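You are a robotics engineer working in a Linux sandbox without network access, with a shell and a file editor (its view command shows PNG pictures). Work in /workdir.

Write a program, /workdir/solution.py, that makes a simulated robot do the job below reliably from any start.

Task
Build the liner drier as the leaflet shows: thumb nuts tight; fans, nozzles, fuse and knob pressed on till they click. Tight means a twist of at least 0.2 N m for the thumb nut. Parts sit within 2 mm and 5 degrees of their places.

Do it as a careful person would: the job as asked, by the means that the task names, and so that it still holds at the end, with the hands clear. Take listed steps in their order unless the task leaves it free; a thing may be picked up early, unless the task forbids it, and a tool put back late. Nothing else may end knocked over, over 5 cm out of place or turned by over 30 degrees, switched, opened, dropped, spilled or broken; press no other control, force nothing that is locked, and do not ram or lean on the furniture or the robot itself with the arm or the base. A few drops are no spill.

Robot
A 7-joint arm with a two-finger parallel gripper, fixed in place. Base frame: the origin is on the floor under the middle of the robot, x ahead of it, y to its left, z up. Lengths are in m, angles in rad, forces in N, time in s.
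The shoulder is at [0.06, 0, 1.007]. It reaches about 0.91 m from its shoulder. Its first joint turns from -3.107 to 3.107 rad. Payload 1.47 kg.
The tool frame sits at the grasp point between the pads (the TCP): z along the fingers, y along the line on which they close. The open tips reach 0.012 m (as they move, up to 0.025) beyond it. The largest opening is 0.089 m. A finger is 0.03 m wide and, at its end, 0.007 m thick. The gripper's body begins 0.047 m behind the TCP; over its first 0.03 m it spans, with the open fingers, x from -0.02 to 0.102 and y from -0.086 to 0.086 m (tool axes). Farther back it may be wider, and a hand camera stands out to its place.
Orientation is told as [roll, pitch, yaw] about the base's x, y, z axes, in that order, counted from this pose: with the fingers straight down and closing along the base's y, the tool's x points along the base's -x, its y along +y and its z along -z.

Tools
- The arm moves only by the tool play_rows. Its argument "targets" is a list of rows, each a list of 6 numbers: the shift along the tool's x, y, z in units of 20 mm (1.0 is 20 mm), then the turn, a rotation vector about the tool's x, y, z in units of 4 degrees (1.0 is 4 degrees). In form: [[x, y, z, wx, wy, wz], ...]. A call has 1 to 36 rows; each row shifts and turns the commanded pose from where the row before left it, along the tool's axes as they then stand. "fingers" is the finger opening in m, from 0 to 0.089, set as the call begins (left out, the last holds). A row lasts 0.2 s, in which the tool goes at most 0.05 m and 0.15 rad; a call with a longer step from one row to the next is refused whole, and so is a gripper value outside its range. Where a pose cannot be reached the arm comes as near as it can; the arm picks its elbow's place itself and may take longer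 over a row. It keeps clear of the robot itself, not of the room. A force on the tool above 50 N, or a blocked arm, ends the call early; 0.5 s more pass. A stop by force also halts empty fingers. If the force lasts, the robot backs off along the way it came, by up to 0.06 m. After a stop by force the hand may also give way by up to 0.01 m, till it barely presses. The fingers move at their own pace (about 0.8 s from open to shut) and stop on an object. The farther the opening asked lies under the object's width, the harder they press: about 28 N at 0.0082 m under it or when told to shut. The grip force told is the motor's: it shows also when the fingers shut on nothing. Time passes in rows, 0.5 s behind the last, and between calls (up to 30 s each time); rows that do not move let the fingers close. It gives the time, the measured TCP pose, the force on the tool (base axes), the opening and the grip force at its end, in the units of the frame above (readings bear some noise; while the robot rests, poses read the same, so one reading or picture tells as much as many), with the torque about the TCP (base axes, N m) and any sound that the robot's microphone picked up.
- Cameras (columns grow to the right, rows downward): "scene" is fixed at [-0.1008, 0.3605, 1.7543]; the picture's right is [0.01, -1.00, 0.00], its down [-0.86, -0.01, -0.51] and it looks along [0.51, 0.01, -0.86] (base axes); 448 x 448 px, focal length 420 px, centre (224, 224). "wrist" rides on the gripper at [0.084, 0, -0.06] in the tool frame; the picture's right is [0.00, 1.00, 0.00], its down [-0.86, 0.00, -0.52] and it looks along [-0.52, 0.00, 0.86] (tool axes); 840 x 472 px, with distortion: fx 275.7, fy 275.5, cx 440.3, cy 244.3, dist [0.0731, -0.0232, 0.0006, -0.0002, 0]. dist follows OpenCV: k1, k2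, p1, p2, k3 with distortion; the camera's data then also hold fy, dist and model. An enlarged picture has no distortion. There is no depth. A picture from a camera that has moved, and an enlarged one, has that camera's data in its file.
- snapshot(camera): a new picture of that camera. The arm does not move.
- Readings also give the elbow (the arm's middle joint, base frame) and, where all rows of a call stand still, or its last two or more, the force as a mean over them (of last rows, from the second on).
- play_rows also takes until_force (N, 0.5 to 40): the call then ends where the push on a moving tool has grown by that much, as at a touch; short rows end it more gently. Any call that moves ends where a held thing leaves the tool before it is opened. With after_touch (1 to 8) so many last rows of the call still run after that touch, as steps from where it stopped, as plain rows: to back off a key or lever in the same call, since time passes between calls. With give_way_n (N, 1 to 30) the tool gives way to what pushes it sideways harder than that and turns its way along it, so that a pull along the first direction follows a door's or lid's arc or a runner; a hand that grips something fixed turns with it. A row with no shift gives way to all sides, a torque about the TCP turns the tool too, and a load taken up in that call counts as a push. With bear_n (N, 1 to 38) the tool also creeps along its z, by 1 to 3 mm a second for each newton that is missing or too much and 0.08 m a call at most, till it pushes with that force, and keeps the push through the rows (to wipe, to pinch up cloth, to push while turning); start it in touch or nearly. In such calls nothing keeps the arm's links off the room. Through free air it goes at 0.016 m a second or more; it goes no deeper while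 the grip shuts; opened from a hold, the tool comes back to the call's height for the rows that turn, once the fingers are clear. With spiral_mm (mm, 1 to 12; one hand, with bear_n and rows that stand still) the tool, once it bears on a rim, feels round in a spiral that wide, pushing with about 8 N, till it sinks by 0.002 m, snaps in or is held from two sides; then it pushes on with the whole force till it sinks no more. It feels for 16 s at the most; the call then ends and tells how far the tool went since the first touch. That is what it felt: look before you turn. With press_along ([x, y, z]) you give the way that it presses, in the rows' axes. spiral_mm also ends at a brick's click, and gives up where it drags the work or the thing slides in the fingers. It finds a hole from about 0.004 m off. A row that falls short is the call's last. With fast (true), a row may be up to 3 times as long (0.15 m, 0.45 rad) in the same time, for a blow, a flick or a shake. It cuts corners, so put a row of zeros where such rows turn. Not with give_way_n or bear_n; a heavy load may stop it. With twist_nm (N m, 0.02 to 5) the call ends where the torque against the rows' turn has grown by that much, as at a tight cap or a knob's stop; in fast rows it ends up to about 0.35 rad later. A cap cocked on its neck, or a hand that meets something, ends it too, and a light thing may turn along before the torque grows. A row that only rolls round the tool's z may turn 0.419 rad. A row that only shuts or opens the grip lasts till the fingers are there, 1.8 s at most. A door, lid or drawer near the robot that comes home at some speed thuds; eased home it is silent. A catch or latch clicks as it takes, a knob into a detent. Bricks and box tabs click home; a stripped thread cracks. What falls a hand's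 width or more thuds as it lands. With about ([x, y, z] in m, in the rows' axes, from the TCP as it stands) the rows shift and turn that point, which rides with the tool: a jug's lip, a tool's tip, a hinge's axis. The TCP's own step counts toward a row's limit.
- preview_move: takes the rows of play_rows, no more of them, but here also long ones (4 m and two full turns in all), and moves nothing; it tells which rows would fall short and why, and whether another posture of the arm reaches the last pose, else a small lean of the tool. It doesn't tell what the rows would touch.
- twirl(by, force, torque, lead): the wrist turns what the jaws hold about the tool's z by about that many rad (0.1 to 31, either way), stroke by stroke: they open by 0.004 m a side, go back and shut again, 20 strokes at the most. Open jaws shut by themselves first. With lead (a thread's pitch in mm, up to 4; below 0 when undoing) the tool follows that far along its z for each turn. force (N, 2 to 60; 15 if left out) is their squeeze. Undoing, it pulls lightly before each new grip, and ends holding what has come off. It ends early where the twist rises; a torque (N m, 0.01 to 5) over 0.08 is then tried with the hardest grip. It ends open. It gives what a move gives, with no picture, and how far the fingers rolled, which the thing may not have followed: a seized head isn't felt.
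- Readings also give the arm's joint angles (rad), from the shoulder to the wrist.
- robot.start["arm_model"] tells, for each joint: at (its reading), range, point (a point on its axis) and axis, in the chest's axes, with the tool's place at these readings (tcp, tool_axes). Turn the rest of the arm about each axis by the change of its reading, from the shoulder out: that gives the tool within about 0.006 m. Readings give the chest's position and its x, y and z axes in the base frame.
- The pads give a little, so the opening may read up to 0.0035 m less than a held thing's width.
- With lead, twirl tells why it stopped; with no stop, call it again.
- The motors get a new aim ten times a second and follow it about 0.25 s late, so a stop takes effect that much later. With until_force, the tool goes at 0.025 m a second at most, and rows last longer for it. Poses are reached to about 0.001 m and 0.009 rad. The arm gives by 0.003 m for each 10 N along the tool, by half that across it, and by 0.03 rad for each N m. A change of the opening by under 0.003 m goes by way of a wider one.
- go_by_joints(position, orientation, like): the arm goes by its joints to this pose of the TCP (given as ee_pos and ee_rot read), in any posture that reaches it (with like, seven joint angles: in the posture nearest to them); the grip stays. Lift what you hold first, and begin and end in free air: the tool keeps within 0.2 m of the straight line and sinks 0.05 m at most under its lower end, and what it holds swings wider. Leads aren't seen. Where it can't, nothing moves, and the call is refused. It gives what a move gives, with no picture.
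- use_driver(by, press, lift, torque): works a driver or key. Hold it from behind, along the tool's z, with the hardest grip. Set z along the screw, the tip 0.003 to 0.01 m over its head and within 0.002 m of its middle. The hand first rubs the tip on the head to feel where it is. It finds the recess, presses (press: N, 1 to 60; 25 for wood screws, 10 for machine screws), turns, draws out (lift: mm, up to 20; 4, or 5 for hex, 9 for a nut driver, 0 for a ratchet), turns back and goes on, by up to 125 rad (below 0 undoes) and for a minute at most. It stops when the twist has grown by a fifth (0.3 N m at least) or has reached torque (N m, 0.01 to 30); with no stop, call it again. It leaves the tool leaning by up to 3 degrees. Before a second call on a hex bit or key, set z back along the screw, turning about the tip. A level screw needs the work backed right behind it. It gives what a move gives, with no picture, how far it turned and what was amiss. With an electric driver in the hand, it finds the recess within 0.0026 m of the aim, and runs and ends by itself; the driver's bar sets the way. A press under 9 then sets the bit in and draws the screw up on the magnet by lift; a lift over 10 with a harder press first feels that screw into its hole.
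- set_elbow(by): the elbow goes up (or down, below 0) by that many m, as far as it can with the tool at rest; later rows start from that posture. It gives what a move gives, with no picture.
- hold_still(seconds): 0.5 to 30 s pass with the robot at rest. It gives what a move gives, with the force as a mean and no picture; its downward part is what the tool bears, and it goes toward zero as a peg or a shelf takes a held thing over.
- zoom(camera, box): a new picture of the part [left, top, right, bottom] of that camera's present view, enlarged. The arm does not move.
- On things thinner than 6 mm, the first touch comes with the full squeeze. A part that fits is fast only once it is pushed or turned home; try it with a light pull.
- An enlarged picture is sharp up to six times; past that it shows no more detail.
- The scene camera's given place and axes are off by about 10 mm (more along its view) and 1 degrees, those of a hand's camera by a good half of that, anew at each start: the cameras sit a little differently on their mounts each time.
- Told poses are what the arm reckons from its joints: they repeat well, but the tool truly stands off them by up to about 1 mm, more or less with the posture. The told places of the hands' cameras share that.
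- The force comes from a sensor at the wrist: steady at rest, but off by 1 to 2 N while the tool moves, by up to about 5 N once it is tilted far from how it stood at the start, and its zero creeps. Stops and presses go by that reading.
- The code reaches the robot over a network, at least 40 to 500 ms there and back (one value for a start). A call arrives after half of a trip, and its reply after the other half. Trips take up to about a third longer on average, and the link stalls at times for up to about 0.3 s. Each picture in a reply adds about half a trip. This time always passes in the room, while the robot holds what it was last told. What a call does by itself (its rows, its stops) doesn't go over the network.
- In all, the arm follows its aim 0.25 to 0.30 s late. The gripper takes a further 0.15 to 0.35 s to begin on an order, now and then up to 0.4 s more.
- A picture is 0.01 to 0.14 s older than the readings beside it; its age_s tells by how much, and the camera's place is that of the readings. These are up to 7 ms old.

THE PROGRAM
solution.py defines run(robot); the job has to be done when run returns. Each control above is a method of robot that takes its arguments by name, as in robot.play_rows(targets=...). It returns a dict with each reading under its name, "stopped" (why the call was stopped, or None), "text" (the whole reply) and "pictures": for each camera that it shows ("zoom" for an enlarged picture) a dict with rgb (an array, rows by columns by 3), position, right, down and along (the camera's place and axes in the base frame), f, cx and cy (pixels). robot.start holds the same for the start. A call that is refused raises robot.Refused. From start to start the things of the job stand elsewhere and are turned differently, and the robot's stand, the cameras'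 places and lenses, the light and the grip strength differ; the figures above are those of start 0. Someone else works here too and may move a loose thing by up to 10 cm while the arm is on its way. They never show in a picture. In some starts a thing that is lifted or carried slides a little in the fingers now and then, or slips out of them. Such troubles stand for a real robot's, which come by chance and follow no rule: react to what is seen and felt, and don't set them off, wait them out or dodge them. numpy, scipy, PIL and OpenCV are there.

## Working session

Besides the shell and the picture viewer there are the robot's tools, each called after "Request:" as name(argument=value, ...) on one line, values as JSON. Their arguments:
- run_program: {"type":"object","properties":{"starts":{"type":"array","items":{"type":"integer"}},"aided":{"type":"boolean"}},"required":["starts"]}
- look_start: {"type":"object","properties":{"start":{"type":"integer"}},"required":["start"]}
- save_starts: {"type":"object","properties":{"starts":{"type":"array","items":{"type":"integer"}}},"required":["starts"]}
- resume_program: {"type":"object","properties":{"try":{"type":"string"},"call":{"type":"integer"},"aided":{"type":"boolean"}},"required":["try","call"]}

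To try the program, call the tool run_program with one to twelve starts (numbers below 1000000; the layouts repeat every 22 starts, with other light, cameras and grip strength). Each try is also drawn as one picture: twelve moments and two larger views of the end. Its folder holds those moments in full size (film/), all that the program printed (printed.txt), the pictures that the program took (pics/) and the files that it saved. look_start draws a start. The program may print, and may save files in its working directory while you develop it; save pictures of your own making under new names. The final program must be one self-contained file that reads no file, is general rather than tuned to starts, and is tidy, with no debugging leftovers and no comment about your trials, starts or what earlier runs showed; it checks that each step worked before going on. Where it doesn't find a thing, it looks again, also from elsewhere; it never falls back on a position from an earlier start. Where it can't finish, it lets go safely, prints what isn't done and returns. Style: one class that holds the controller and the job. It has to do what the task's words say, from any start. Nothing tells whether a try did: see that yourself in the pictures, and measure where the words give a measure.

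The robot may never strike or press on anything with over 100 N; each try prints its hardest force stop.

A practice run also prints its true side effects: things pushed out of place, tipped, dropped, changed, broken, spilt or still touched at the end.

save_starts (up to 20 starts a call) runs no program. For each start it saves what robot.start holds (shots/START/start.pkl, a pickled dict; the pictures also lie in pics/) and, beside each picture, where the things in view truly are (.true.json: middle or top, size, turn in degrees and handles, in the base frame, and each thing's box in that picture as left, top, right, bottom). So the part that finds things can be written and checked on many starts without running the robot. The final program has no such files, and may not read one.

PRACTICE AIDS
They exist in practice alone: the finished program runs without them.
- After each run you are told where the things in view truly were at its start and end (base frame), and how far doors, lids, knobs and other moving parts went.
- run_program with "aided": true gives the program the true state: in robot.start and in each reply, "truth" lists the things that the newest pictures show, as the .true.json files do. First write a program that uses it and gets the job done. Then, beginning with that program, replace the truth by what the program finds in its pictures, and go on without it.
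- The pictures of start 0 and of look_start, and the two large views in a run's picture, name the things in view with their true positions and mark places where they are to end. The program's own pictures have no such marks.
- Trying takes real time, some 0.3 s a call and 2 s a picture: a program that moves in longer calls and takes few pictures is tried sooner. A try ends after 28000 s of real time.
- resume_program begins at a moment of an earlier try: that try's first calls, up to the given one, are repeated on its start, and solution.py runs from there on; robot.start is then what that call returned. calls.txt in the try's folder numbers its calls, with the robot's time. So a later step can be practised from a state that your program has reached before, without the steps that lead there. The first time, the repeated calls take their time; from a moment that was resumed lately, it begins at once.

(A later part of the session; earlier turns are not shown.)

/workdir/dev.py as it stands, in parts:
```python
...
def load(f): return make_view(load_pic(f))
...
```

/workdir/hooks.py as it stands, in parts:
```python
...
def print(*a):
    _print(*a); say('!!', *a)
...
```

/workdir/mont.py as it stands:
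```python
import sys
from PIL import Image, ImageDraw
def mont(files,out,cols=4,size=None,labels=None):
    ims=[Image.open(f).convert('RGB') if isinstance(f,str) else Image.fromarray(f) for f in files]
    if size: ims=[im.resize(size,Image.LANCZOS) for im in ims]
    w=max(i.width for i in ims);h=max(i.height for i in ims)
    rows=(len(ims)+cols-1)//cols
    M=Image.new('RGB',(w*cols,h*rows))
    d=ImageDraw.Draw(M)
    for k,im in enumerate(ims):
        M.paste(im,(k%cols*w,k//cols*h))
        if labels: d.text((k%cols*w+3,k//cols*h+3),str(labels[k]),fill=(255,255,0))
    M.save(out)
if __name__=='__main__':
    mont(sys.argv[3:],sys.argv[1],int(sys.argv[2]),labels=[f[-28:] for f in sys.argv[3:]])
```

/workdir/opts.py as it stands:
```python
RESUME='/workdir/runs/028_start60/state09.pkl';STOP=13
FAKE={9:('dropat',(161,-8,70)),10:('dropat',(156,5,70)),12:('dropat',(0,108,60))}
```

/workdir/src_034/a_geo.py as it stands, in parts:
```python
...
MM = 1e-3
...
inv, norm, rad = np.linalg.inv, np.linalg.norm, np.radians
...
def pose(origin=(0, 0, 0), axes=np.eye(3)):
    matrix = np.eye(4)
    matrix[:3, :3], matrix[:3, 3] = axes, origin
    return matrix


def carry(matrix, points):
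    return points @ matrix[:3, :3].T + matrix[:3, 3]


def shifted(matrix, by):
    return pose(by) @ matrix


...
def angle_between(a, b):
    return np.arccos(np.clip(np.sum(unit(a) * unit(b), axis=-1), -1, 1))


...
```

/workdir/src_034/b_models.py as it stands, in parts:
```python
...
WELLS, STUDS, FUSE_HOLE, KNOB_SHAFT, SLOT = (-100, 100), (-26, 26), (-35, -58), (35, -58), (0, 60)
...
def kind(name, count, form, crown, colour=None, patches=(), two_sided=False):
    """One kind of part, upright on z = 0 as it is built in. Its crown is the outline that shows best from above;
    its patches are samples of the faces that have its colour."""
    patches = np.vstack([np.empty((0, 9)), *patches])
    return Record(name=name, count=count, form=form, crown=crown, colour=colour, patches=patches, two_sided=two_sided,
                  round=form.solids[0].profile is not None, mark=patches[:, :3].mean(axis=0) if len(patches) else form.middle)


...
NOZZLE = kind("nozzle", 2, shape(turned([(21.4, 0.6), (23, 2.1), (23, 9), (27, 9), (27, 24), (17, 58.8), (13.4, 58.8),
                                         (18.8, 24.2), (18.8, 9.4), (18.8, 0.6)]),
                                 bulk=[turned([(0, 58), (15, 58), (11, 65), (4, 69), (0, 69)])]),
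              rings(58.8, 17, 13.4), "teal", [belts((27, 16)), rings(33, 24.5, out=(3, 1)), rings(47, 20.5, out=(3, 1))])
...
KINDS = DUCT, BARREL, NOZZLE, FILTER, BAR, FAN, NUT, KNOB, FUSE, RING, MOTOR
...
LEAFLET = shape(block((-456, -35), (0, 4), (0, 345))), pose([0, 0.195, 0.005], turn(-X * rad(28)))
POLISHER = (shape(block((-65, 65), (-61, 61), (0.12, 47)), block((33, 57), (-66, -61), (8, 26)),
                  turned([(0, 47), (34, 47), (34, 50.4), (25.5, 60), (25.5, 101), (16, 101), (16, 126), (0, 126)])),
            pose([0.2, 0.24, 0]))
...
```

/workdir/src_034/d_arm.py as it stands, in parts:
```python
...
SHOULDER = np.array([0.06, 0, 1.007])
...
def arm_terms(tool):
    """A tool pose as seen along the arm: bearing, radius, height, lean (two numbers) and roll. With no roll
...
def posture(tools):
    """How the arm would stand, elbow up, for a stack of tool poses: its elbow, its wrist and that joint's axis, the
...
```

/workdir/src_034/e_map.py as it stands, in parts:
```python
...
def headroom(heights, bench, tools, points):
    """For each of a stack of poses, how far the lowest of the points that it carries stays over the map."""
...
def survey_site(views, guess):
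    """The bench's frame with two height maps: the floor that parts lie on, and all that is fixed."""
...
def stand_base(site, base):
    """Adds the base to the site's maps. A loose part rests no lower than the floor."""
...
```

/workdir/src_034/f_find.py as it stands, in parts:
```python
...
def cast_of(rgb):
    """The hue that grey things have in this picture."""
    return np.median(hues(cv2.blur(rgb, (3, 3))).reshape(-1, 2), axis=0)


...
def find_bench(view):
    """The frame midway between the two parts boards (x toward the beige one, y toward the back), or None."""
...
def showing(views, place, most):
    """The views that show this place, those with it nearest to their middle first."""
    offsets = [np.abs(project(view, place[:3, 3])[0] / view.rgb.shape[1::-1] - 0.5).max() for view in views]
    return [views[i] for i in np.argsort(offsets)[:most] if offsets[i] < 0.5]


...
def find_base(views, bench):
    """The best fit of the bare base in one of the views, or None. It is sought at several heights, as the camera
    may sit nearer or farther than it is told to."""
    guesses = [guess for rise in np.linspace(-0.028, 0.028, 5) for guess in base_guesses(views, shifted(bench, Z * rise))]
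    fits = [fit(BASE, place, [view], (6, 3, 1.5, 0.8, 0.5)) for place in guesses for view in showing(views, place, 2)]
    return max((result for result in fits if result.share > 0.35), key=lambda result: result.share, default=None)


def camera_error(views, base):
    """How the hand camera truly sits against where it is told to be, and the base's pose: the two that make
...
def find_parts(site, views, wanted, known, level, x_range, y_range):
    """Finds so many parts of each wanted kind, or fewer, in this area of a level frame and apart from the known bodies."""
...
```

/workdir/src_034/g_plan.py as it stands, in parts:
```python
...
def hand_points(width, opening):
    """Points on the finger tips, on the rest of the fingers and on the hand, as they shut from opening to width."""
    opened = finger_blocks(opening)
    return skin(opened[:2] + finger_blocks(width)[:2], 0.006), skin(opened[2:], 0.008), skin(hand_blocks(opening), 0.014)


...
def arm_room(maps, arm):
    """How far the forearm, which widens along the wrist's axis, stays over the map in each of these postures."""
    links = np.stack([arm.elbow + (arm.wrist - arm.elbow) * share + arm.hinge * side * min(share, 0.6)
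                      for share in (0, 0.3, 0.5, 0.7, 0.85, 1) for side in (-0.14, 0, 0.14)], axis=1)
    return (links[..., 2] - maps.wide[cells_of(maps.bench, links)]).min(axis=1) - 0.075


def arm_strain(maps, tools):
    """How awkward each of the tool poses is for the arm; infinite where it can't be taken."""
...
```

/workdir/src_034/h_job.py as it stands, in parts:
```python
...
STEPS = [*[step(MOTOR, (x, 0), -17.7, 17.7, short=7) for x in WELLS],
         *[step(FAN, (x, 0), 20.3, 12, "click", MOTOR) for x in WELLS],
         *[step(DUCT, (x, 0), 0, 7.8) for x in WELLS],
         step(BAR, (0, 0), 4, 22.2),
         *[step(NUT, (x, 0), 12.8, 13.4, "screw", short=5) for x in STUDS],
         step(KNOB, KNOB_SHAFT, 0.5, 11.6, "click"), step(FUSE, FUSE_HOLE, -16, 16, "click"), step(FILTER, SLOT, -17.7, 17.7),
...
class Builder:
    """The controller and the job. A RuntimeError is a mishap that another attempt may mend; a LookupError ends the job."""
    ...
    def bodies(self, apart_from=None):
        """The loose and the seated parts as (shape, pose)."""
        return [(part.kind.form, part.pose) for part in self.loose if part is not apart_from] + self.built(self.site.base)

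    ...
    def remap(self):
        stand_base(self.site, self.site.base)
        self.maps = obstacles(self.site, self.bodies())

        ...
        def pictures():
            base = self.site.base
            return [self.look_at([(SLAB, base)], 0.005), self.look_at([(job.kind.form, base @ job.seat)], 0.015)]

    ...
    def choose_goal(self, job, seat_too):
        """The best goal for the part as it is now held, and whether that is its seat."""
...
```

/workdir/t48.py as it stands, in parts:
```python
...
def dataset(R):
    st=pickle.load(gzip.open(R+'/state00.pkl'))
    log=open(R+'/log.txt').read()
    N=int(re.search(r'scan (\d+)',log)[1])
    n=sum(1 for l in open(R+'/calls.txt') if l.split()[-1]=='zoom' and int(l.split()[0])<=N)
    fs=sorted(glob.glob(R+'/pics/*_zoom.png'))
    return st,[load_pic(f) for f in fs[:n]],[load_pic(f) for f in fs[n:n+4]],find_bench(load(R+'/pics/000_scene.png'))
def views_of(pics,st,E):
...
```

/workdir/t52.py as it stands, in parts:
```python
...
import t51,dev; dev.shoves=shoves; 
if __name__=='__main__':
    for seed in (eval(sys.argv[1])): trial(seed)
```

```bash
cd /workdir && ls runs/034_start66 runs/034_start66/film && sed -n 485,505p runs/034_start66/calls.txt | cut -c1-400; cat runs/034_start66/printed.txt | cut -c1-250 | head; sed -n 520,535p runs/034_start62/calls.txt | cut -c1-300; cat hooks.py | head -80
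```

```text
runs/034_start66:
calls.txt
film
film.png
pics
printed.txt
solution.py

runs/034_start66/film:
00_0s.png
01_48s.png
02_91s.png
03_147s.png
04_209s.png
05_291s.png
06_367s.png
07_587s.png
08_874s.png
09_1135s.png
10_1259s.png
11_1460s.png
485 1197.5 s play_rows
486 1199.1 s play_rows
487 1199.4 s zoom
488 1203.4 s play_rows
489 1203.6 s zoom
490 1206.9 s play_rows
491 1208.9 s play_rows
492 1210.3 s play_rows
493 1211.9 s play_rows
494 1220.6 s play_rows
495 1222.5 s play_rows
496 1227.2 s play_rows
497 1228.7 s go_by_joints
498 1232.8 s play_rows
499 1237.5 s play_rows
500 1239.1 s go_by_joints
501 1243.3 s play_rows
502 1248.1 s play_rows
503 1249.7 s go_by_joints
504 1253.8 s play_rows
505 1258.5 s play_rows
heater barrel: the part has slipped out of the fingers
nozzle: the arm was stopped: stopped in row 5: the force on the tool passed its limit at 58 N (the readings are from after the stop); the commanded pose is now the measured one
nozzle: the arm was stopped: stopped in row 14: the force on the tool passed its limit at 66 N (the readings are from after the stop); the commanded pose is now the measured one
nozzle: the arm was stopped: stopped in row 14: the force on the tool passed its limit at 64 N (the readings are from after the stop); the commanded pose is now the measured one
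nozzle: the arm was stopped: stopped in row 14: the force on the tool passed its limit at 66 N (the readings are from after the stop); the commanded pose is now the measured one
nozzle: the arm was stopped: stopped in row 14: the force on the tool passed its limit at 65 N (the readings are from after the stop); the commanded pose is now the measured one
nozzle: the arm was stopped: stopped in row 14: the force on the tool passed its limit at 64 N (the readings are from after the stop); the commanded pose is now the measured one
nozzle: the arm was stopped: stopped in row 14: the force on the tool passed its limit at 64 N (the readings are from after the stop); the commanded pose is now the measured one
nozzle: the arm was stopped: stopped in row 14: the force on the tool passed its limit at 65 N (the readings are from after the stop); the commanded pose is now the measured one
nozzle: the arm was stopped: stopped in row 15: the force on the tool passed its limit at 61 N (the readings are from after the stop); the commanded pose is now the measured one
520 1194.9 s play_rows
521 1194.9 s zoom
522 1198.7 s play_rows
523 1198.8 s zoom
524 1201.7 s play_rows
525 1203.2 s play_rows
526 1204.4 s play_rows
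527 1205.8 s play_rows
528 1214.0 s play_rows
529 1215.7 s play_rows
530 1220.2 s play_rows
531 1221.5 s go_by_joints
532 1225.7 s play_rows
533 1231.6 s play_rows
534 1233.0 s go_by_joints
535 1236.8 s play_rows


# ======== DEV HOOKS
import pickle, time, os, sys
from PIL import Image
np.set_printoptions(precision=2, suppress=True, linewidth=200)
exec(open('/workdir/opts.py').read())
def mm(v): return (np.array(v) * 1000).round(2)
_print = print
def print(*a):
    _print(*a); say('!!', *a)
class Proxy:
    def __init__(s, r, n=0): s.r, s.n, s.start, s.Refused = r, n, r.start, r.Refused
    def __getattr__(s, name):
        def call(**k):
            s.n += 1
            rep = getattr(s.r, name)(**k)
            if rep.get('time_s', 0) > 2600: say('DEV TIME LIMIT'); raise SystemExit_()
            if name not in ('zoom', 'snapshot'):
                extra = {a: b for a, b in rep.items() if a not in ('stopped', 'text', 'time_s', 'ee_pos', 'ee_rot', 'wrist_force', 'wrist_torque', 'grip_width', 'grasp_force', 'joint angles', 'elbow', 'chest position', 'chest axes', 'pictures', 'truth', 'mean force', *[a for a in rep if a.startswith(('stopped in', 'hardest press', 'stops so far', 'the tool went'))], "joints allow a turn about the tool's z of")}
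                opts = ' '.join('%s=%.3g' % (a, b) for a, b in k.items() if np.isscalar(b))
                loose = [l for l in rep['text'].split('\n') if l.split(':')[0] not in rep and not l.startswith('stopped') and l.strip()]
                key = name == 'twirl' or 'bear_n' in k or (extra and name != 'set_elbow') or rep['stopped'] or loose
                line = '#%d %s %s n%d p%s F%s w%.1f G%.0f' % (s.n, name[:5], opts, len(k.get('targets', ())), mm(rep['ee_pos']).round(1), np.array(rep['wrist_force']), rep['grip_width'] * 1000, rep['grasp_force'])
                if key: line += ' mF%s |%s|%s|%s' % (rep.get('mean force', ''), (rep['stopped'] or '').split('; the comm')[0].replace('stopped in ', '').replace('the force on the tool changed by as much as was asked', 'touch'), extra or '', loose or '')
                if key and not (name == 'play_rows' and 'until_force' in k and 'heard' not in rep and 'touch' in line): LOG.write(squeeze(line) + '\n'); LOG.flush()
                FULL.write(squeeze(line) + ' t%.1f T%s q%s\n' % (rep['time_s'], np.array(rep['wrist_torque']), np.array(rep['joint angles']))); FULL.flush()
            return rep
        return call
LOG, FULL = open('log.txt', 'w'), open('full.txt', 'w')
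import re
def squeeze(t): return re.sub(r'\|+$', '', re.sub(r'\[ +', '[', re.sub(r' +', ' ', t))).replace('it sank and bears again, or is held from two sides', 'sank')
def say(*a):
    t = squeeze(' '.join(map(str, a)))
    LOG.write(t + '\n'); LOG.flush(); FULL.write('   ' + t + '\n')
def rel(a, b):
    d = inv(a) @ b
    return '%s %s' % (mm(d[:3, 3]), np.degrees(turn_of(d)).round(1))
def wrap_method(name, before=None, after=None):
    f = getattr(Builder, name)
    def g(self, *a, **k):
        c = before(self, *a, **k) if before else None
        r = f(self, *a, **k)
        if after: after(self, r, c, *a, **k)
        return r
    setattr(Builder, name, g)
def overlay(self, view, bodies, tag):
    im = view.rgb.copy()
    for form, place in bodies:
        e = visible_edges(form, place, view)
        for p in project(view, carry(place, e[:, :3]))[0]: cv2.circle(im, (int(p[0] * 16), int(p[1] * 16)), 20, (255, 0, 255), -1, cv2.LINE_AA, 4)
    Image.fromarray(im).save('o%04d_%s.jpg' % (self.robot.n, tag), quality=88)
exec(open('/workdir/hooks2.py').read())
KN = {k.name: k for k in KINDS}
def freeze(self, i):
    st = dict(tall=[p for f, p in self.site.tall], i=i, n=self.robot.n, lens=self.lens, mount=self.mount, correction=self.correction, cast=self.cast,
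              site=(self.site.bench, self.site.bare_floor.astype(np.float16) * 0 if 0 else self.site.bare_floor, self.site.bare_fixed, self.site.base),
              loose=[(p.kind.name, p.pose) for p in self.loose], seated=len(self.seated))
    import gzip
    pickle.dump(st, gzip.open('state%02d.pkl' % i, 'wb', 1))
def thaw(robot, path):
    import gzip
    st = pickle.load(gzip.open(path))
    robot.start = dict(robot.start, pictures=dict(wrist=st['lens']))
    if 'ee_pos' not in robot.start: robot.start.update(robot.r.hold_still(seconds=0.5), pictures=dict(wrist=st['lens'])); robot.n += 1
    b = Builder(robot); b.mount, b.correction, b.cast = st['mount'], st['correction'], st['cast']
    b.site = Record(bench=st['site'][0], bare_floor=st['site'][1], bare_fixed=st['site'][2]); stand_base(b.site, st['site'][3]); b.site.tall = [(f, p) for (f, _), p in zip((LEAFLET, POLISHER), st.get('tall', []))]
    b.loose = [Record(kind=KN[k], pose=p, share=0) for k, p in st['loose']]; b.seated = STEPS[:st['i']]
    b.remap(); robot.n += st['n']
    return b, st['i']
def _do_before(self, job):
    i = [j is job for j in STEPS].index(True)
    if i >= STOP: raise SystemExit_()
    freeze(self, i); say('=== step', i, job.kind.name, 'call', self.robot.n, 'cpu %.0f' % time.process_time())
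class SystemExit_(BaseException): pass
wrap_method('do', _do_before)
def run(robot):
    robot = Proxy(robot)
    try:
        if RESUME:
```

```bash
cd /workdir && cat dev.py | head -60; ls runs/034_start66/pics | tail -20; ls runs/034_start62/pics | tail -8; cat hooks2.py
```

```text
import glob,json,sys,os,pickle,time
from PIL import Image
_src=sorted(glob.glob('/workdir/src/*.py'))
for _f in _src: exec(compile(open(_f).read(),_f,'exec'),globals())
from mont import mont
np.set_printoptions(precision=4,suppress=True,linewidth=170)
def load_pic(f):
    d=json.load(open(f.replace('.png','.json'))); d['rgb']=np.array(Image.open(f).convert('RGB')); return d
def load(f): return make_view(load_pic(f))
def draw(view,bodies,spread=0.25,img=None,up=1,screens=()):
    im=view.rgb.copy() if img is None else img
    if up!=1: im=cv2.resize(im,None,fx=up,fy=up,interpolation=cv2.INTER_CUBIC)
    for form,place in bodies:
        e=visible_edges(form,place,view,screens)
        if len(e)<1: continue
        pts,off,ac,w=match_edges(view,place,e,spread*MM)
        px=(project(view,pts)[0]+.5)*up-.5
        for p,k in zip(px,w): cv2.circle(im,(int(p[0]*16),int(p[1]*16)),16,(0,255,0) if k>.4 else (255,0,255),-1,cv2.LINE_AA,4)
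    return im
def crop(view,im,P,half,size=400,up=1):
    px,d=project(view,np.array(P)); h=half*view.f/d*up; px=px*up
    M=np.array([[size/2/h,0,size/2-px[0]*size/2/h],[0,size/2/h,size/2-px[1]*size/2/h]])
    return cv2.warpAffine(im,M,(size,size),flags=cv2.INTER_CUBIC)
def fit_dims(make,dims,free,groups,spreads=(1,.5,.3,.2,.15),hold=(0.02,)*3+(1,)*3):
    """groups: list of [pose, views]; alternates with a joint solve on dims (mm)."""
    dims=dict(dims)
    for sp in spreads:
      for it in range(3):
        form=make(**dims); n=len(free); N=n+6*len(groups); H=np.zeros((N,N)); g=np.zeros(N)
        H[:n,:n]=np.eye(n)/1.0**2
        forms=[make(**{**dims,k:dims[k]+1e-4}) for k in free]
        for gi,G in enumerate(groups):
            s=slice(n+6*gi,n+6*gi+6); H[s,s]+=np.diag(1/np.square(hold))
            for v in G[1]:
                eye=carry(inv(G[0]),v.camera[:3,3])
                al=lambda f:np.vstack([f.edges]+[outline(x,eye) for x in f.solids if x.profile is not None])
                E=al(form); ok=inside(v,project(v,carry(G[0],E[:,:3]))[0])&~hidden(carry(G[0],E[:,:3]+.15*MM*E[:,6:]),v.camera[:3,3],[(form,G[0])]+v.screens)
                if ok.sum()<5: continue
                pts,off,ac,w=match_edges(v,G[0],E[ok],sp*MM)
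                J=np.zeros((len(pts),N)); J[:,s]=np.c_[ac,np.cross(pts-G[0][:3,3],ac)]
                for k,f in enumerate(forms):
                    E2=al(f)
                    if len(E2)==len(E): J[:,k]=np.sum(((E2[ok,:3]-E[ok,:3])/1e-4)@G[0][:3,:3].T*ac,1)
                W=J.T*w/(2*sp*MM)**2; H+=W@J; g+=W@off
        d=np.linalg.solve(H,g)
        for k,name in enumerate(free): dims[name]+=d[k]
        for gi,G in enumerate(groups): G[0]=nudged(G[0],d[n+6*gi:n+6*gi+6])
    sd=np.sqrt(np.diag(np.linalg.inv(H))[:n])
    print({k:(round(float(dims[k]),2),round(float(s),2)) for k,s in zip(free,sd)})
    return dims
import types
class _U(pickle.Unpickler):
    def find_class(s,m,n):
        return super().find_class(m,n)
def datasets():
    D={}
    for f in sorted(glob.glob('/workdir/runs/0*_start*/data.pkl')):
        D[int(f.split('_start')[1].split('/')[0])]=f
    return dict(sorted(D.items()))
def get(n): return pickle.load(open(datasets()[n],'rb'))
512_zoom.json
512_zoom.png
513_zoom.json
513_zoom.png
515_zoom.json
515_zoom.png
520_zoom.json
520_zoom.png
522_zoom.json
522_zoom.png
528_zoom.json
528_zoom.png
529_zoom.json
529_zoom.png
531_zoom.json
531_zoom.png
537_zoom.json
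537_zoom.png
539_zoom.json
539_zoom.png
562_zoom.json
562_zoom.png
564_zoom.json
564_zoom.png
569_zoom.json
569_zoom.png
571_zoom.json
571_zoom.png
wrap_method('calibrate', None, lambda s, r, c, *a: say('cal', rel(np.eye(4), r.error), 'views', r.views, 'base', mm(r.base[:3, 3]), r.base[2, :2] * 1000))
wrap_method('survey', None, lambda s, r, c: say('parts', [(p.kind.name[:4], round(float(p.share), 2)) for p in s.loose]))
wrap_method('plan', None, lambda s, p, c, job: say('plan none') if not p else say('plan %.2f' % p.cost, 'final' * p.final, 'loose' * p.loose, 'grip', mm(p.grip[:3, 3]).round(), np.degrees(turn_of(p.grip @ pose(axes=OUTWARD))).round(), 'r%.2f' % arm_terms(p.start @ p.grip)[1], 'lean %d' % np.degrees(angle_between((p.start @ p.grip)[:3, 2], -Z))))
def _loc(s, r, c, part, views):
    say('locate' if r else 'MOVED', 'share %.2f' % best_fit.share, rel(c, part.pose), 'tilt %.1f' % np.degrees(angle_between(part.pose[:3, 2], Z)))
    overlay(s, views[-1], [(part.kind.form, part.pose)], 'loc')
wrap_method('locate', lambda s, part, views: part.pose, _loc)
_look = Builder.look
def _lk(s, pts):
    s.last_view = _look(s, pts); return s.last_view
Builder.look = _lk
def _mg(s, r, c, *a):
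    d, t = mm((r.pose - inv(c))[:3, 3]).round(1), np.degrees(turn_of(r.pose @ c)).round(1)
    say('SLID' if np.abs(d).max() > 2.5 or np.abs(t).max() > 4 or r.share < 0.4 else 'grip', 'share %.2f' % r.share, d, t)
    overlay(s, s.last_view, [(s.held.kind.form, s.tool @ r.pose)], 'grip')
wrap_method('measure_grip', lambda s, *a: s.held.grip, _mg)
def _mb(s, r, c, views, b):
    say('base', rel(c, r))
wrap_method('measure_base', lambda s, v, b: s.site.base, _mb)
wrap_method('line_up', None, lambda s, r, c, job, local: say('seat', rel(s.site.base @ local, r), 'tool at seat', mm((r @ s.held.grip)[:3, 3])))
def _ins(s, r, c, job, views, g):
    say('inspect', 'HOME' if r.home else 'NOT', job.kind.name[:4], 'share %.2f' % r.share, rel(s.site.base @ job.seat, r.pose) if not r.home else mm((inv(s.site.base @ job.seat) @ r.pose)[:3, 3]).round(1), 'tilt %.1f' % np.degrees(angle_between(r.pose[:3, 2], Z)))
    overlay(s, views[-1], [(job.kind.form, r.pose)], 'insp')
wrap_method('inspect', None, _ins)
wrap_method('insert', None, lambda s, r, c, *a: None if r else say('INSERT FAILED at call', s.robot.n))
wrap_method('put_down', None, lambda s, r, c, *a: say('put down', s.robot.n))
wrap_method('shove', None, lambda s, r, c, *a: say('shoved', s.robot.n))
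wrap_method('scan', None, lambda s, r, c, *a: say('scan', s.robot.n))
def _rv(s, r, c, *a):
    gone = [p.kind.name for p in c if not any(p is q for q in s.loose)]; new = [(p.kind.name, round(float(p.share), 2), mm(p.pose[:3, 3]).round().tolist(), round(np.degrees(angle_between(p.pose[:3, 2], Z)))) for p in s.loose if not any(p is q for q in c)]
    if c and (gone or new or not s.all_found()):
        say('review', s.robot.n, 'gone', gone, 'new', new, 'missing', [k for k, v in s.missing().items() if v])
        overlay(s, a[0][-1], s.bodies(), 'rev')
wrap_method('review', lambda s, *a: list(s.loose), _rv)
wrap_method('make_fast', lambda s, *a: say('MAKE FAST', s.robot.n))
_fit0 = fit
def fit(form, *a, **k):
    r = _fit0(form, *a, **k)
    if form is BASE: fit.base_share = r.share
    return r
def _mb2(s, r, c, *a):
    if fit.base_share < 0.5: say('LOW base share %.2f' % fit.base_share)
wrap_method('measure_base', None, _mb2)
wrap_method('refind_base', lambda s: say('REFIND BASE', s.robot.n))
# ---- fault injection: FAKE = {step: ('drop', fraction) | ('nopress',) | ('halfscrew',)}
def fake(s, what):
    f = FAKE.get(len(s.seated))
    return f if f and f[0] == what else None
_travel = Builder.travel
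def _tv(s, goal, opening=None):
    f = s.held and fake(s, 'drop')
    if f:
        del FAKE[len(s.seated)]
        path = route(s.maps, s.tool, within_reach(goal), s.load_points())
        s.play(path[:max(int(len(path) * f[1]), 1)])
        if len(f) > 2: s.play([shifted(s.tool, np.array(f[2]))])
        say('FAKE DROP at', mm(s.held_body()[1][:3, 3]), 'base frame', mm(carry(inv(s.site.base), s.held_body()[1][:3, 3])))
        s.set_fingers(s.width + 0.02); s.set_fingers(0); s.check_hold()
    return _travel(s, goal, opening)
Builder.travel = _tv
_press = Builder.press
def _pr(s, force, **k):
    if s.held and fake(s, 'nopress'): return say('FAKE no press')
    return _press(s, force, **k)
Builder.press = _pr
_screw = Builder.screw
def _sc(s):
    if fake(s, 'halfscrew'):
        del FAKE[len(s.seated)]; say('FAKE half screw')
        s.note(s.robot.twirl(by=12, force=15, torque=0.3, lead=NUT_PITCH)); s.fast = False
        return
    return _screw(s)
Builder.screw = _sc
_bf0 = best_fit
def best_fit(*a, **k):
    r = _bf0(*a, **k); best_fit.share = r.share
    return r
_fa0 = find_astray
def find_astray(site, kind, *a):
    r = _fa0(site, kind, *a)
    say('ASTRAY', kind.name, r and ('%.2f' % r.share, mm(carry(inv(site.base), r.pose[:3, 3])).round().tolist(), round(np.degrees(angle_between(r.pose[:3, 2], Z)))))
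    return r
_lg = Builder.let_go
def _lgo(s):
    f = fake(s, 'pop')
    if f and s.fast:
        del FAKE[len(s.seated)]; say('FAKE pop: pull till it pops, press back')
        t0 = s.tool
        for i in range(12):
            s.play([shifted(s.tool, Z * 0.001)])
            if s.sprung: break
        say('sprung', s.sprung); s.fast, s.sprung = False, True
        s.play([shifted(t0, Z * 0.003)], 0.001)
    return _lg(s)
Builder.let_go = _lgo
_travel2 = Builder.travel
def _tv2(s, goal, opening=None):
    f = s.held and fake(s, 'dropat')
    if f:
        del FAKE[len(s.seated)]
        body = s.held_body()[1]
        at = carry(s.site.base, np.array(f[1]) * MM)
        place = pose(at, turn(Z * (bearing(at) - bearing(body[:3, 3]))) @ body[:3, :3])
        _travel2(s, place @ s.held.grip)
        say('FAKE DROP at', mm(carry(inv(s.site.base), s.held_body()[1][:3, 3])))
        s.set_fingers(s.width + 0.01); s.play([shifted(s.tool, Z * 0.03)]) if 0 else None; s.set_fingers(0); s.check_hold()
    return _travel2(s, goal, opening)
Builder.travel = _tv2
```

View /workdir/runs/034_start66/film/10_1259s.png

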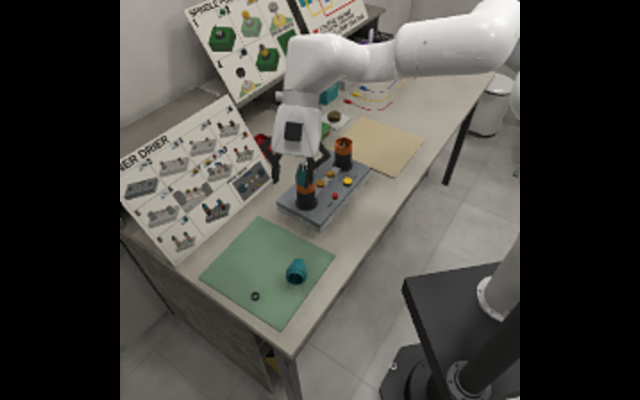

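```bash
cd /workdir && sed -n 60,120p dev.py; cat t15.py | head -40; ls runs/034_start66/pics/*.png | head -30 | xargs -n1 basename | tr '\n' ' '; grep -c . runs/034_start66/calls.txt; head -45 runs/034_start66/calls.txt | tr '\n' ';'
```

```text
def get(n): return pickle.load(open(datasets()[n],'rb'))
def getc(n):
    d=get(n); E,B=pickle.load(open('/workdir/v/cal.pkl','rb'))[n]
    for v in d['views']+d['cal']+[d['fing']]: v.camera=v.told@E
    d['B']=B; d['E']=E
    return d
def tile(ims,cols,w=840,h=472,out='/workdir/v/a.png'):
    ims=[cv2.resize(i,(w,h),interpolation=cv2.INTER_AREA) if i.shape[:2]!=(h,w) else i for i in ims]
    while len(ims)%cols: ims.append(np.zeros_like(ims[0]))
    Image.fromarray(np.vstack([np.hstack(ims[i:i+cols]) for i in range(0,len(ims),cols)])).save(out)
def wire(view,bodies,img=None,up=1,col=(255,0,255)):
    im=view.rgb.copy() if img is None else img
    if up!=1 and img is None: im=cv2.resize(im,None,fx=up,fy=up,interpolation=cv2.INTER_CUBIC)
    for form,place in bodies:
        e=visible_edges(form,place,view)
        for p in (project(view,carry(place,e[:,:3]))[0]+.5)*up-.5: cv2.circle(im,(int(p[0]*16),int(p[1]*16)),14,col,-1,cv2.LINE_AA,4)
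    return im
pass
TN={'fan motor':MOTOR,'fan':FAN,'air duct':DUCT,'clamp bar':BAR,'thumb nut':NUT,'timer knob':KNOB,'fuse carrier':FUSE,'air filter':FILTER,'heater barrel':BARREL,'nozzle':NOZZLE}
def truths(T): return [(TN[t['name']],t) for t in T if t['name'] in TN]
import gzip
def runviews(r):
    R=sorted(glob.glob('/workdir/runs/%s*'%r))[-1]; st=pickle.load(gzip.open(sorted(glob.glob(R+'/state*'))[-1]))
    calls=[int(l.split()[0]) for l in open(R+'/calls.txt') if 'zoom' in l]; fs=sorted(glob.glob(R+'/pics/*zoom*.png'),key=lambda f:int(os.path.basename(f).split('_')[0]))
    calls=calls[len(calls)-len(fs):]
    class V:
        def __getitem__(s,n):
            v=load(fs[calls.index(n)]); v.camera=v.told@st['correction']; v.cast=st['cast']; v.tool=v.told@inv(st['mount']); return v
    return V(),st
from dev import *
FR=pickle.load(open('v/frames.pkl','rb'))
for n in map(int,sys.argv[1:]):
    d=getc(n); V=d['views']; cast=np.median([cast_of(w.rgb) for w in V],0)
    for v in V: v.cast=cast
    tr=truths(d['truth']); t0=time.time()
    site=survey_site(V,d['bench']); stand_base(site,d['B']); t1=time.time()
    P=find_parts(site,V,{k.name:k.count for k in KINDS},[],shifted(site.bench,Z*.004),(-0.5,0.7),(-0.22,0.28))
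    out=[]
    for k in KINDS:
        o=[]
        for p in P:
            if p.kind is k:
                c=carry(p.pose,k.form.middle); e,tt=min([(norm(c-t['centre'])*1000,t['tilt']) for kk,t in tr if kk is k],default=(-1,0))
                ti=np.degrees(angle_between(p.pose[:3,2],Z))
                o.append('%.2f'%p.share+(' e%d'%e if e>3 else '')+(' %d°/%d'%(ti,tt) if abs(ti-tt)>4 else ''))
        out.append(k.name[:3]+':'+','.join(o)+(' MISSING' if len(o)<k.count else ''))
    print(n,'t%.0f+%.0f'%(t1-t0,time.time()-t1),'b',((site.bench-FR[n])[:2,3]*1000).round(0),[(carry(inv(site.bench),p[:3,3])[:2]*1000).round(0).tolist() for f,p in site.tall],*out)
    pickle.dump((site.bench,site.bare_floor,site.bare_fixed,[(p.kind.name,p.pose,p.share) for p in P]),open('v/parts%d.pkl'%n,'wb'))
000_scene.png 000_wrist.png 004_zoom.png 006_zoom.png 009_zoom.png 011_zoom.png 014_zoom.png 016_zoom.png 019_zoom.png 022_zoom.png 024_zoom.png 028_zoom.png 031_zoom.png 034_zoom.png 036_zoom.png 040_zoom.png 041_zoom.png 043_zoom.png 049_zoom.png 052_zoom.png 053_zoom.png 060_zoom.png 061_zoom.png 064_zoom.png 065_zoom.png 067_zoom.png 073_zoom.png 077_zoom.png 086_zoom.png 087_zoom.png 564
1 2.0 s go_by_joints;2 5.7 s play_rows;3 6.0 s zoom;4 8.9 s play_rows;5 9.1 s zoom;6 12.0 s play_rows;7 12.3 s zoom;8 15.1 s play_rows;9 15.4 s zoom;10 18.2 s play_rows;11 18.5 s zoom;12 21.4 s play_rows;13 21.6 s zoom;14 24.4 s play_rows;15 24.7 s zoom;16 31.6 s play_rows;17 31.9 s zoom;18 34.7 s play_rows;19 35.0 s zoom;20 47.9 s play_rows;21 49.1 s play_rows;22 49.4 s zoom;23 54.4 s play_rows;24 54.6 s zoom;25 60.7 s play_rows;26 60.9 s zoom;27 65.5 s play_rows;28 65.8 s zoom;29 91.5 s play_rows;30 91.7 s zoom;31 92.3 s zoom;32 94.2 s play_rows;33 94.5 s zoom;34 97.7 s play_rows;35 99.3 s play_rows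;36 100.9 s play_rows;37 102.5 s play_rows;38 102.7 s zoom;39 106.6 s play_rows;40 106.9 s zoom;41 107.3 s zoom;42 109.4 s play_rows;43 111.2 s play_rows;44 114.6 s play_rows;45 116.0 s play_rows;
```

```bash
cd /workdir && cat > t55.py <<'EOF'
"""Rebuilds a Builder from a clean run's pictures."""
from dev import *
def rebuild(run, seated):
    cache='v/rb_%s.pkl'%run
    R='runs/'+run
    calls=[int(l.split()[0]) for l in open(R+'/calls.txt') if 'zoom' in l]; fs=sorted(glob.glob(R+'/pics/*zoom*.png'),key=lambda f:int(os.path.basename(f).split('_')[0]))
    b=Builder.__new__(Builder)
    if not os.path.exists(cache):
        bench=find_bench(load(R+'/pics/000_scene.png'))
        V=[load(f) for f in fs[:13]]; cast=np.median([cast_of(v.rgb) for v in V[:9]],0)
        for v in V: v.cast=cast; v.camera=v.told
        base=find_base(V[:9],bench); res=camera_error(V[9:13]+showing(V[:9],base.pose,2),base.pose)
        for v in V: v.camera=v.told@res.error
        site=survey_site(V[:9],bench)
        pickle.dump((site.bench,site.bare_floor,site.bare_fixed,[p for f,p in site.tall],res.base,res.error,cast),open(cache,'wb'))
    bench,fl,fx,tall,base,E,cast=pickle.load(open(cache,'rb'))
    b.site=Record(bench=bench,bare_floor=fl,bare_fixed=fx,tall=[(f,p) for (f,_),p in zip((LEAFLET,POLISHER),tall)]); stand_base(b.site,base)
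    b.loose=[]; b.seated=STEPS[:seated]; b.held=None; b.remap()
    def view(call):
        v=load(fs[calls.index(call)]); v.camera=v.told@E; v.cast=cast; return v
    b.view=view; b.zooms=calls
    return b
if __name__=='__main__':
    for run in ('034_start66','034_start62'):
        b=rebuild(run,15); print(run,b.site.base[:3,3],b.zooms[-22:])
EOF
time python3 t55.py
```

```text
034_start66 [0.5026 0.3607 0.7852] [424, 425, 434, 435, 437, 438, 440, 445, 447, 448, 460, 461, 463, 464, 466, 471, 473, 479, 480, 482, 487, 489]
034_start62 [0.4715 0.3179 0.7847] [460, 462, 463, 476, 477, 479, 480, 482, 487, 490, 492, 494, 496, 497, 499, 504, 506, 513, 514, 516, 521, 523]
real	0m11.009s
user	0m11.309s
sys	0m0.148s
```

```bash
cd /workdir && cat > t56.py <<'EOF'
from t55 import *
def state(run,calls):
    b=rebuild(run,15); V=[b.view(c) for c in calls]
    b.loose=find_parts(b.site,V,{**{k.name:0 for k in KINDS},'nozzle':1},b.bodies(),shifted(b.site.bench,Z*.004),(-.5,.75),(-.22,.3))
    b.remap(); return b,V
if __name__=='__main__':
  for run,calls in (('034_start66',(479,480,482)),('034_start62',(513,514,516))):
    b,V=state(run,calls); p=b.loose[0]; print(run,'at',carry(p.pose,p.kind.form.middle),'axis',p.pose[:3,2],p.share,'r',norm((p.pose[:3,3]-SHOULDER)[:2]))
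    plan=b.plan(STEPS[15]); T=plan.start@plan.grip
    print('cost',plan.cost,'final',plan.final,'loose',plan.loose,'lean',np.degrees(angle_between(T[:3,2],-Z)))
    b.held=Record(kind=NOZZLE,grip=plan.grip,width=plan.width,known=True,tries=0); b.tool=T; b.maps=plan.maps
    goal,final=b.choose_goal(STEPS[15],True); print('goal',carry(goal,p.kind.form.middle),goal[:3,2],final)
    b.held=None; p.pose=goal; b.remap()
    plan=b.plan(STEPS[15]); T=plan.start@plan.grip
    print('cost',plan.cost,'final',plan.final,'loose',plan.loose,'lean',np.degrees(angle_between(T[:3,2],-Z)),T[:3,3],T[:3,2],arm_terms(T))
    for back in (0,.05,.11):
        A=T@pose(-Z*back); tips,fingers,hand=hand_points(plan.width,plan.opening)
        print(back,'hand',headroom(b.maps.bare,b.maps.bench,A[None],hand),'arm',arm_room(b.maps,posture(A[None])),arm_strain(b.maps,A[None]),A[:3,3])
    print('towers',[carry(b.site.base,np.array([x*MM,0,0])) for x in WELLS])
    pickle.dump((p.pose,T),open('v/fail_%s.pkl'%run,'wb'))
EOF
time python3 t56.py
```

```text
034_start66 at [0.287  0.5531 0.771 ] axis [ 0.8951 -0.3509 -0.2751] 0.7880279278640552 r 0.5982976379291055
cost 0.3103214276111623 final False loose True lean 4.032853703038714
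goal [0.2462 0.4876 0.771 ] [ 0.898  -0.3429 -0.2756] False
cost 0.3075678430247478 final False loose True lean 3.99999999999995 [0.2299 0.4939 0.7819] [ 0.0652 -0.0249 -0.9976] [ 1.2395  0.5223  0.7819 -0.0698  0.0023  1.5373]
0 hand [0.026] arm [0.1731] [0.0446] [0.2299 0.4939 0.7819]
0.05 hand [0.0751] arm [0.2232] [0.0443] [0.2266 0.4951 0.8317]
0.11 hand [0.1372] arm [0.3157] [0.0441] [0.2227 0.4966 0.8916]
towers [array([0.432 , 0.4315, 0.7852]), array([0.5732, 0.2899, 0.7852])]
034_start62 at [0.2988 0.5464 0.771 ] axis [ 0.8834 -0.3796 -0.2748] 0.7418089746271778 r 0.5970798188944688
cost 0.3095590870781555 final False loose True lean 4.047761022981662
goal [0.1582 0.512  0.771 ] [ 0.9441 -0.1811 -0.2756] False
cost 4.380955048517862 final False loose False lean 40.999999999999964 [0.1543 0.5128 0.7897] [-0.6443  0.1236 -0.7547] [ 1.389   0.5214  0.7897  0.7156 -0.0055 -1.5785]
0 hand [0.0063] arm [0.1121] [0.2089] [0.1543 0.5128 0.7897]
0.05 hand [0.0441] arm [0.0166] [0.1792] [0.1865 0.5066 0.8275]
0.11 hand [0.0894] arm [0.0357] [0.1531] [0.2251 0.4992 0.8727]
towers [array([0.397 , 0.3846, 0.7849]), array([0.546 , 0.2512, 0.7846])]
real	0m10.182s
user	0m11.023s
sys	0m0.208s
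```

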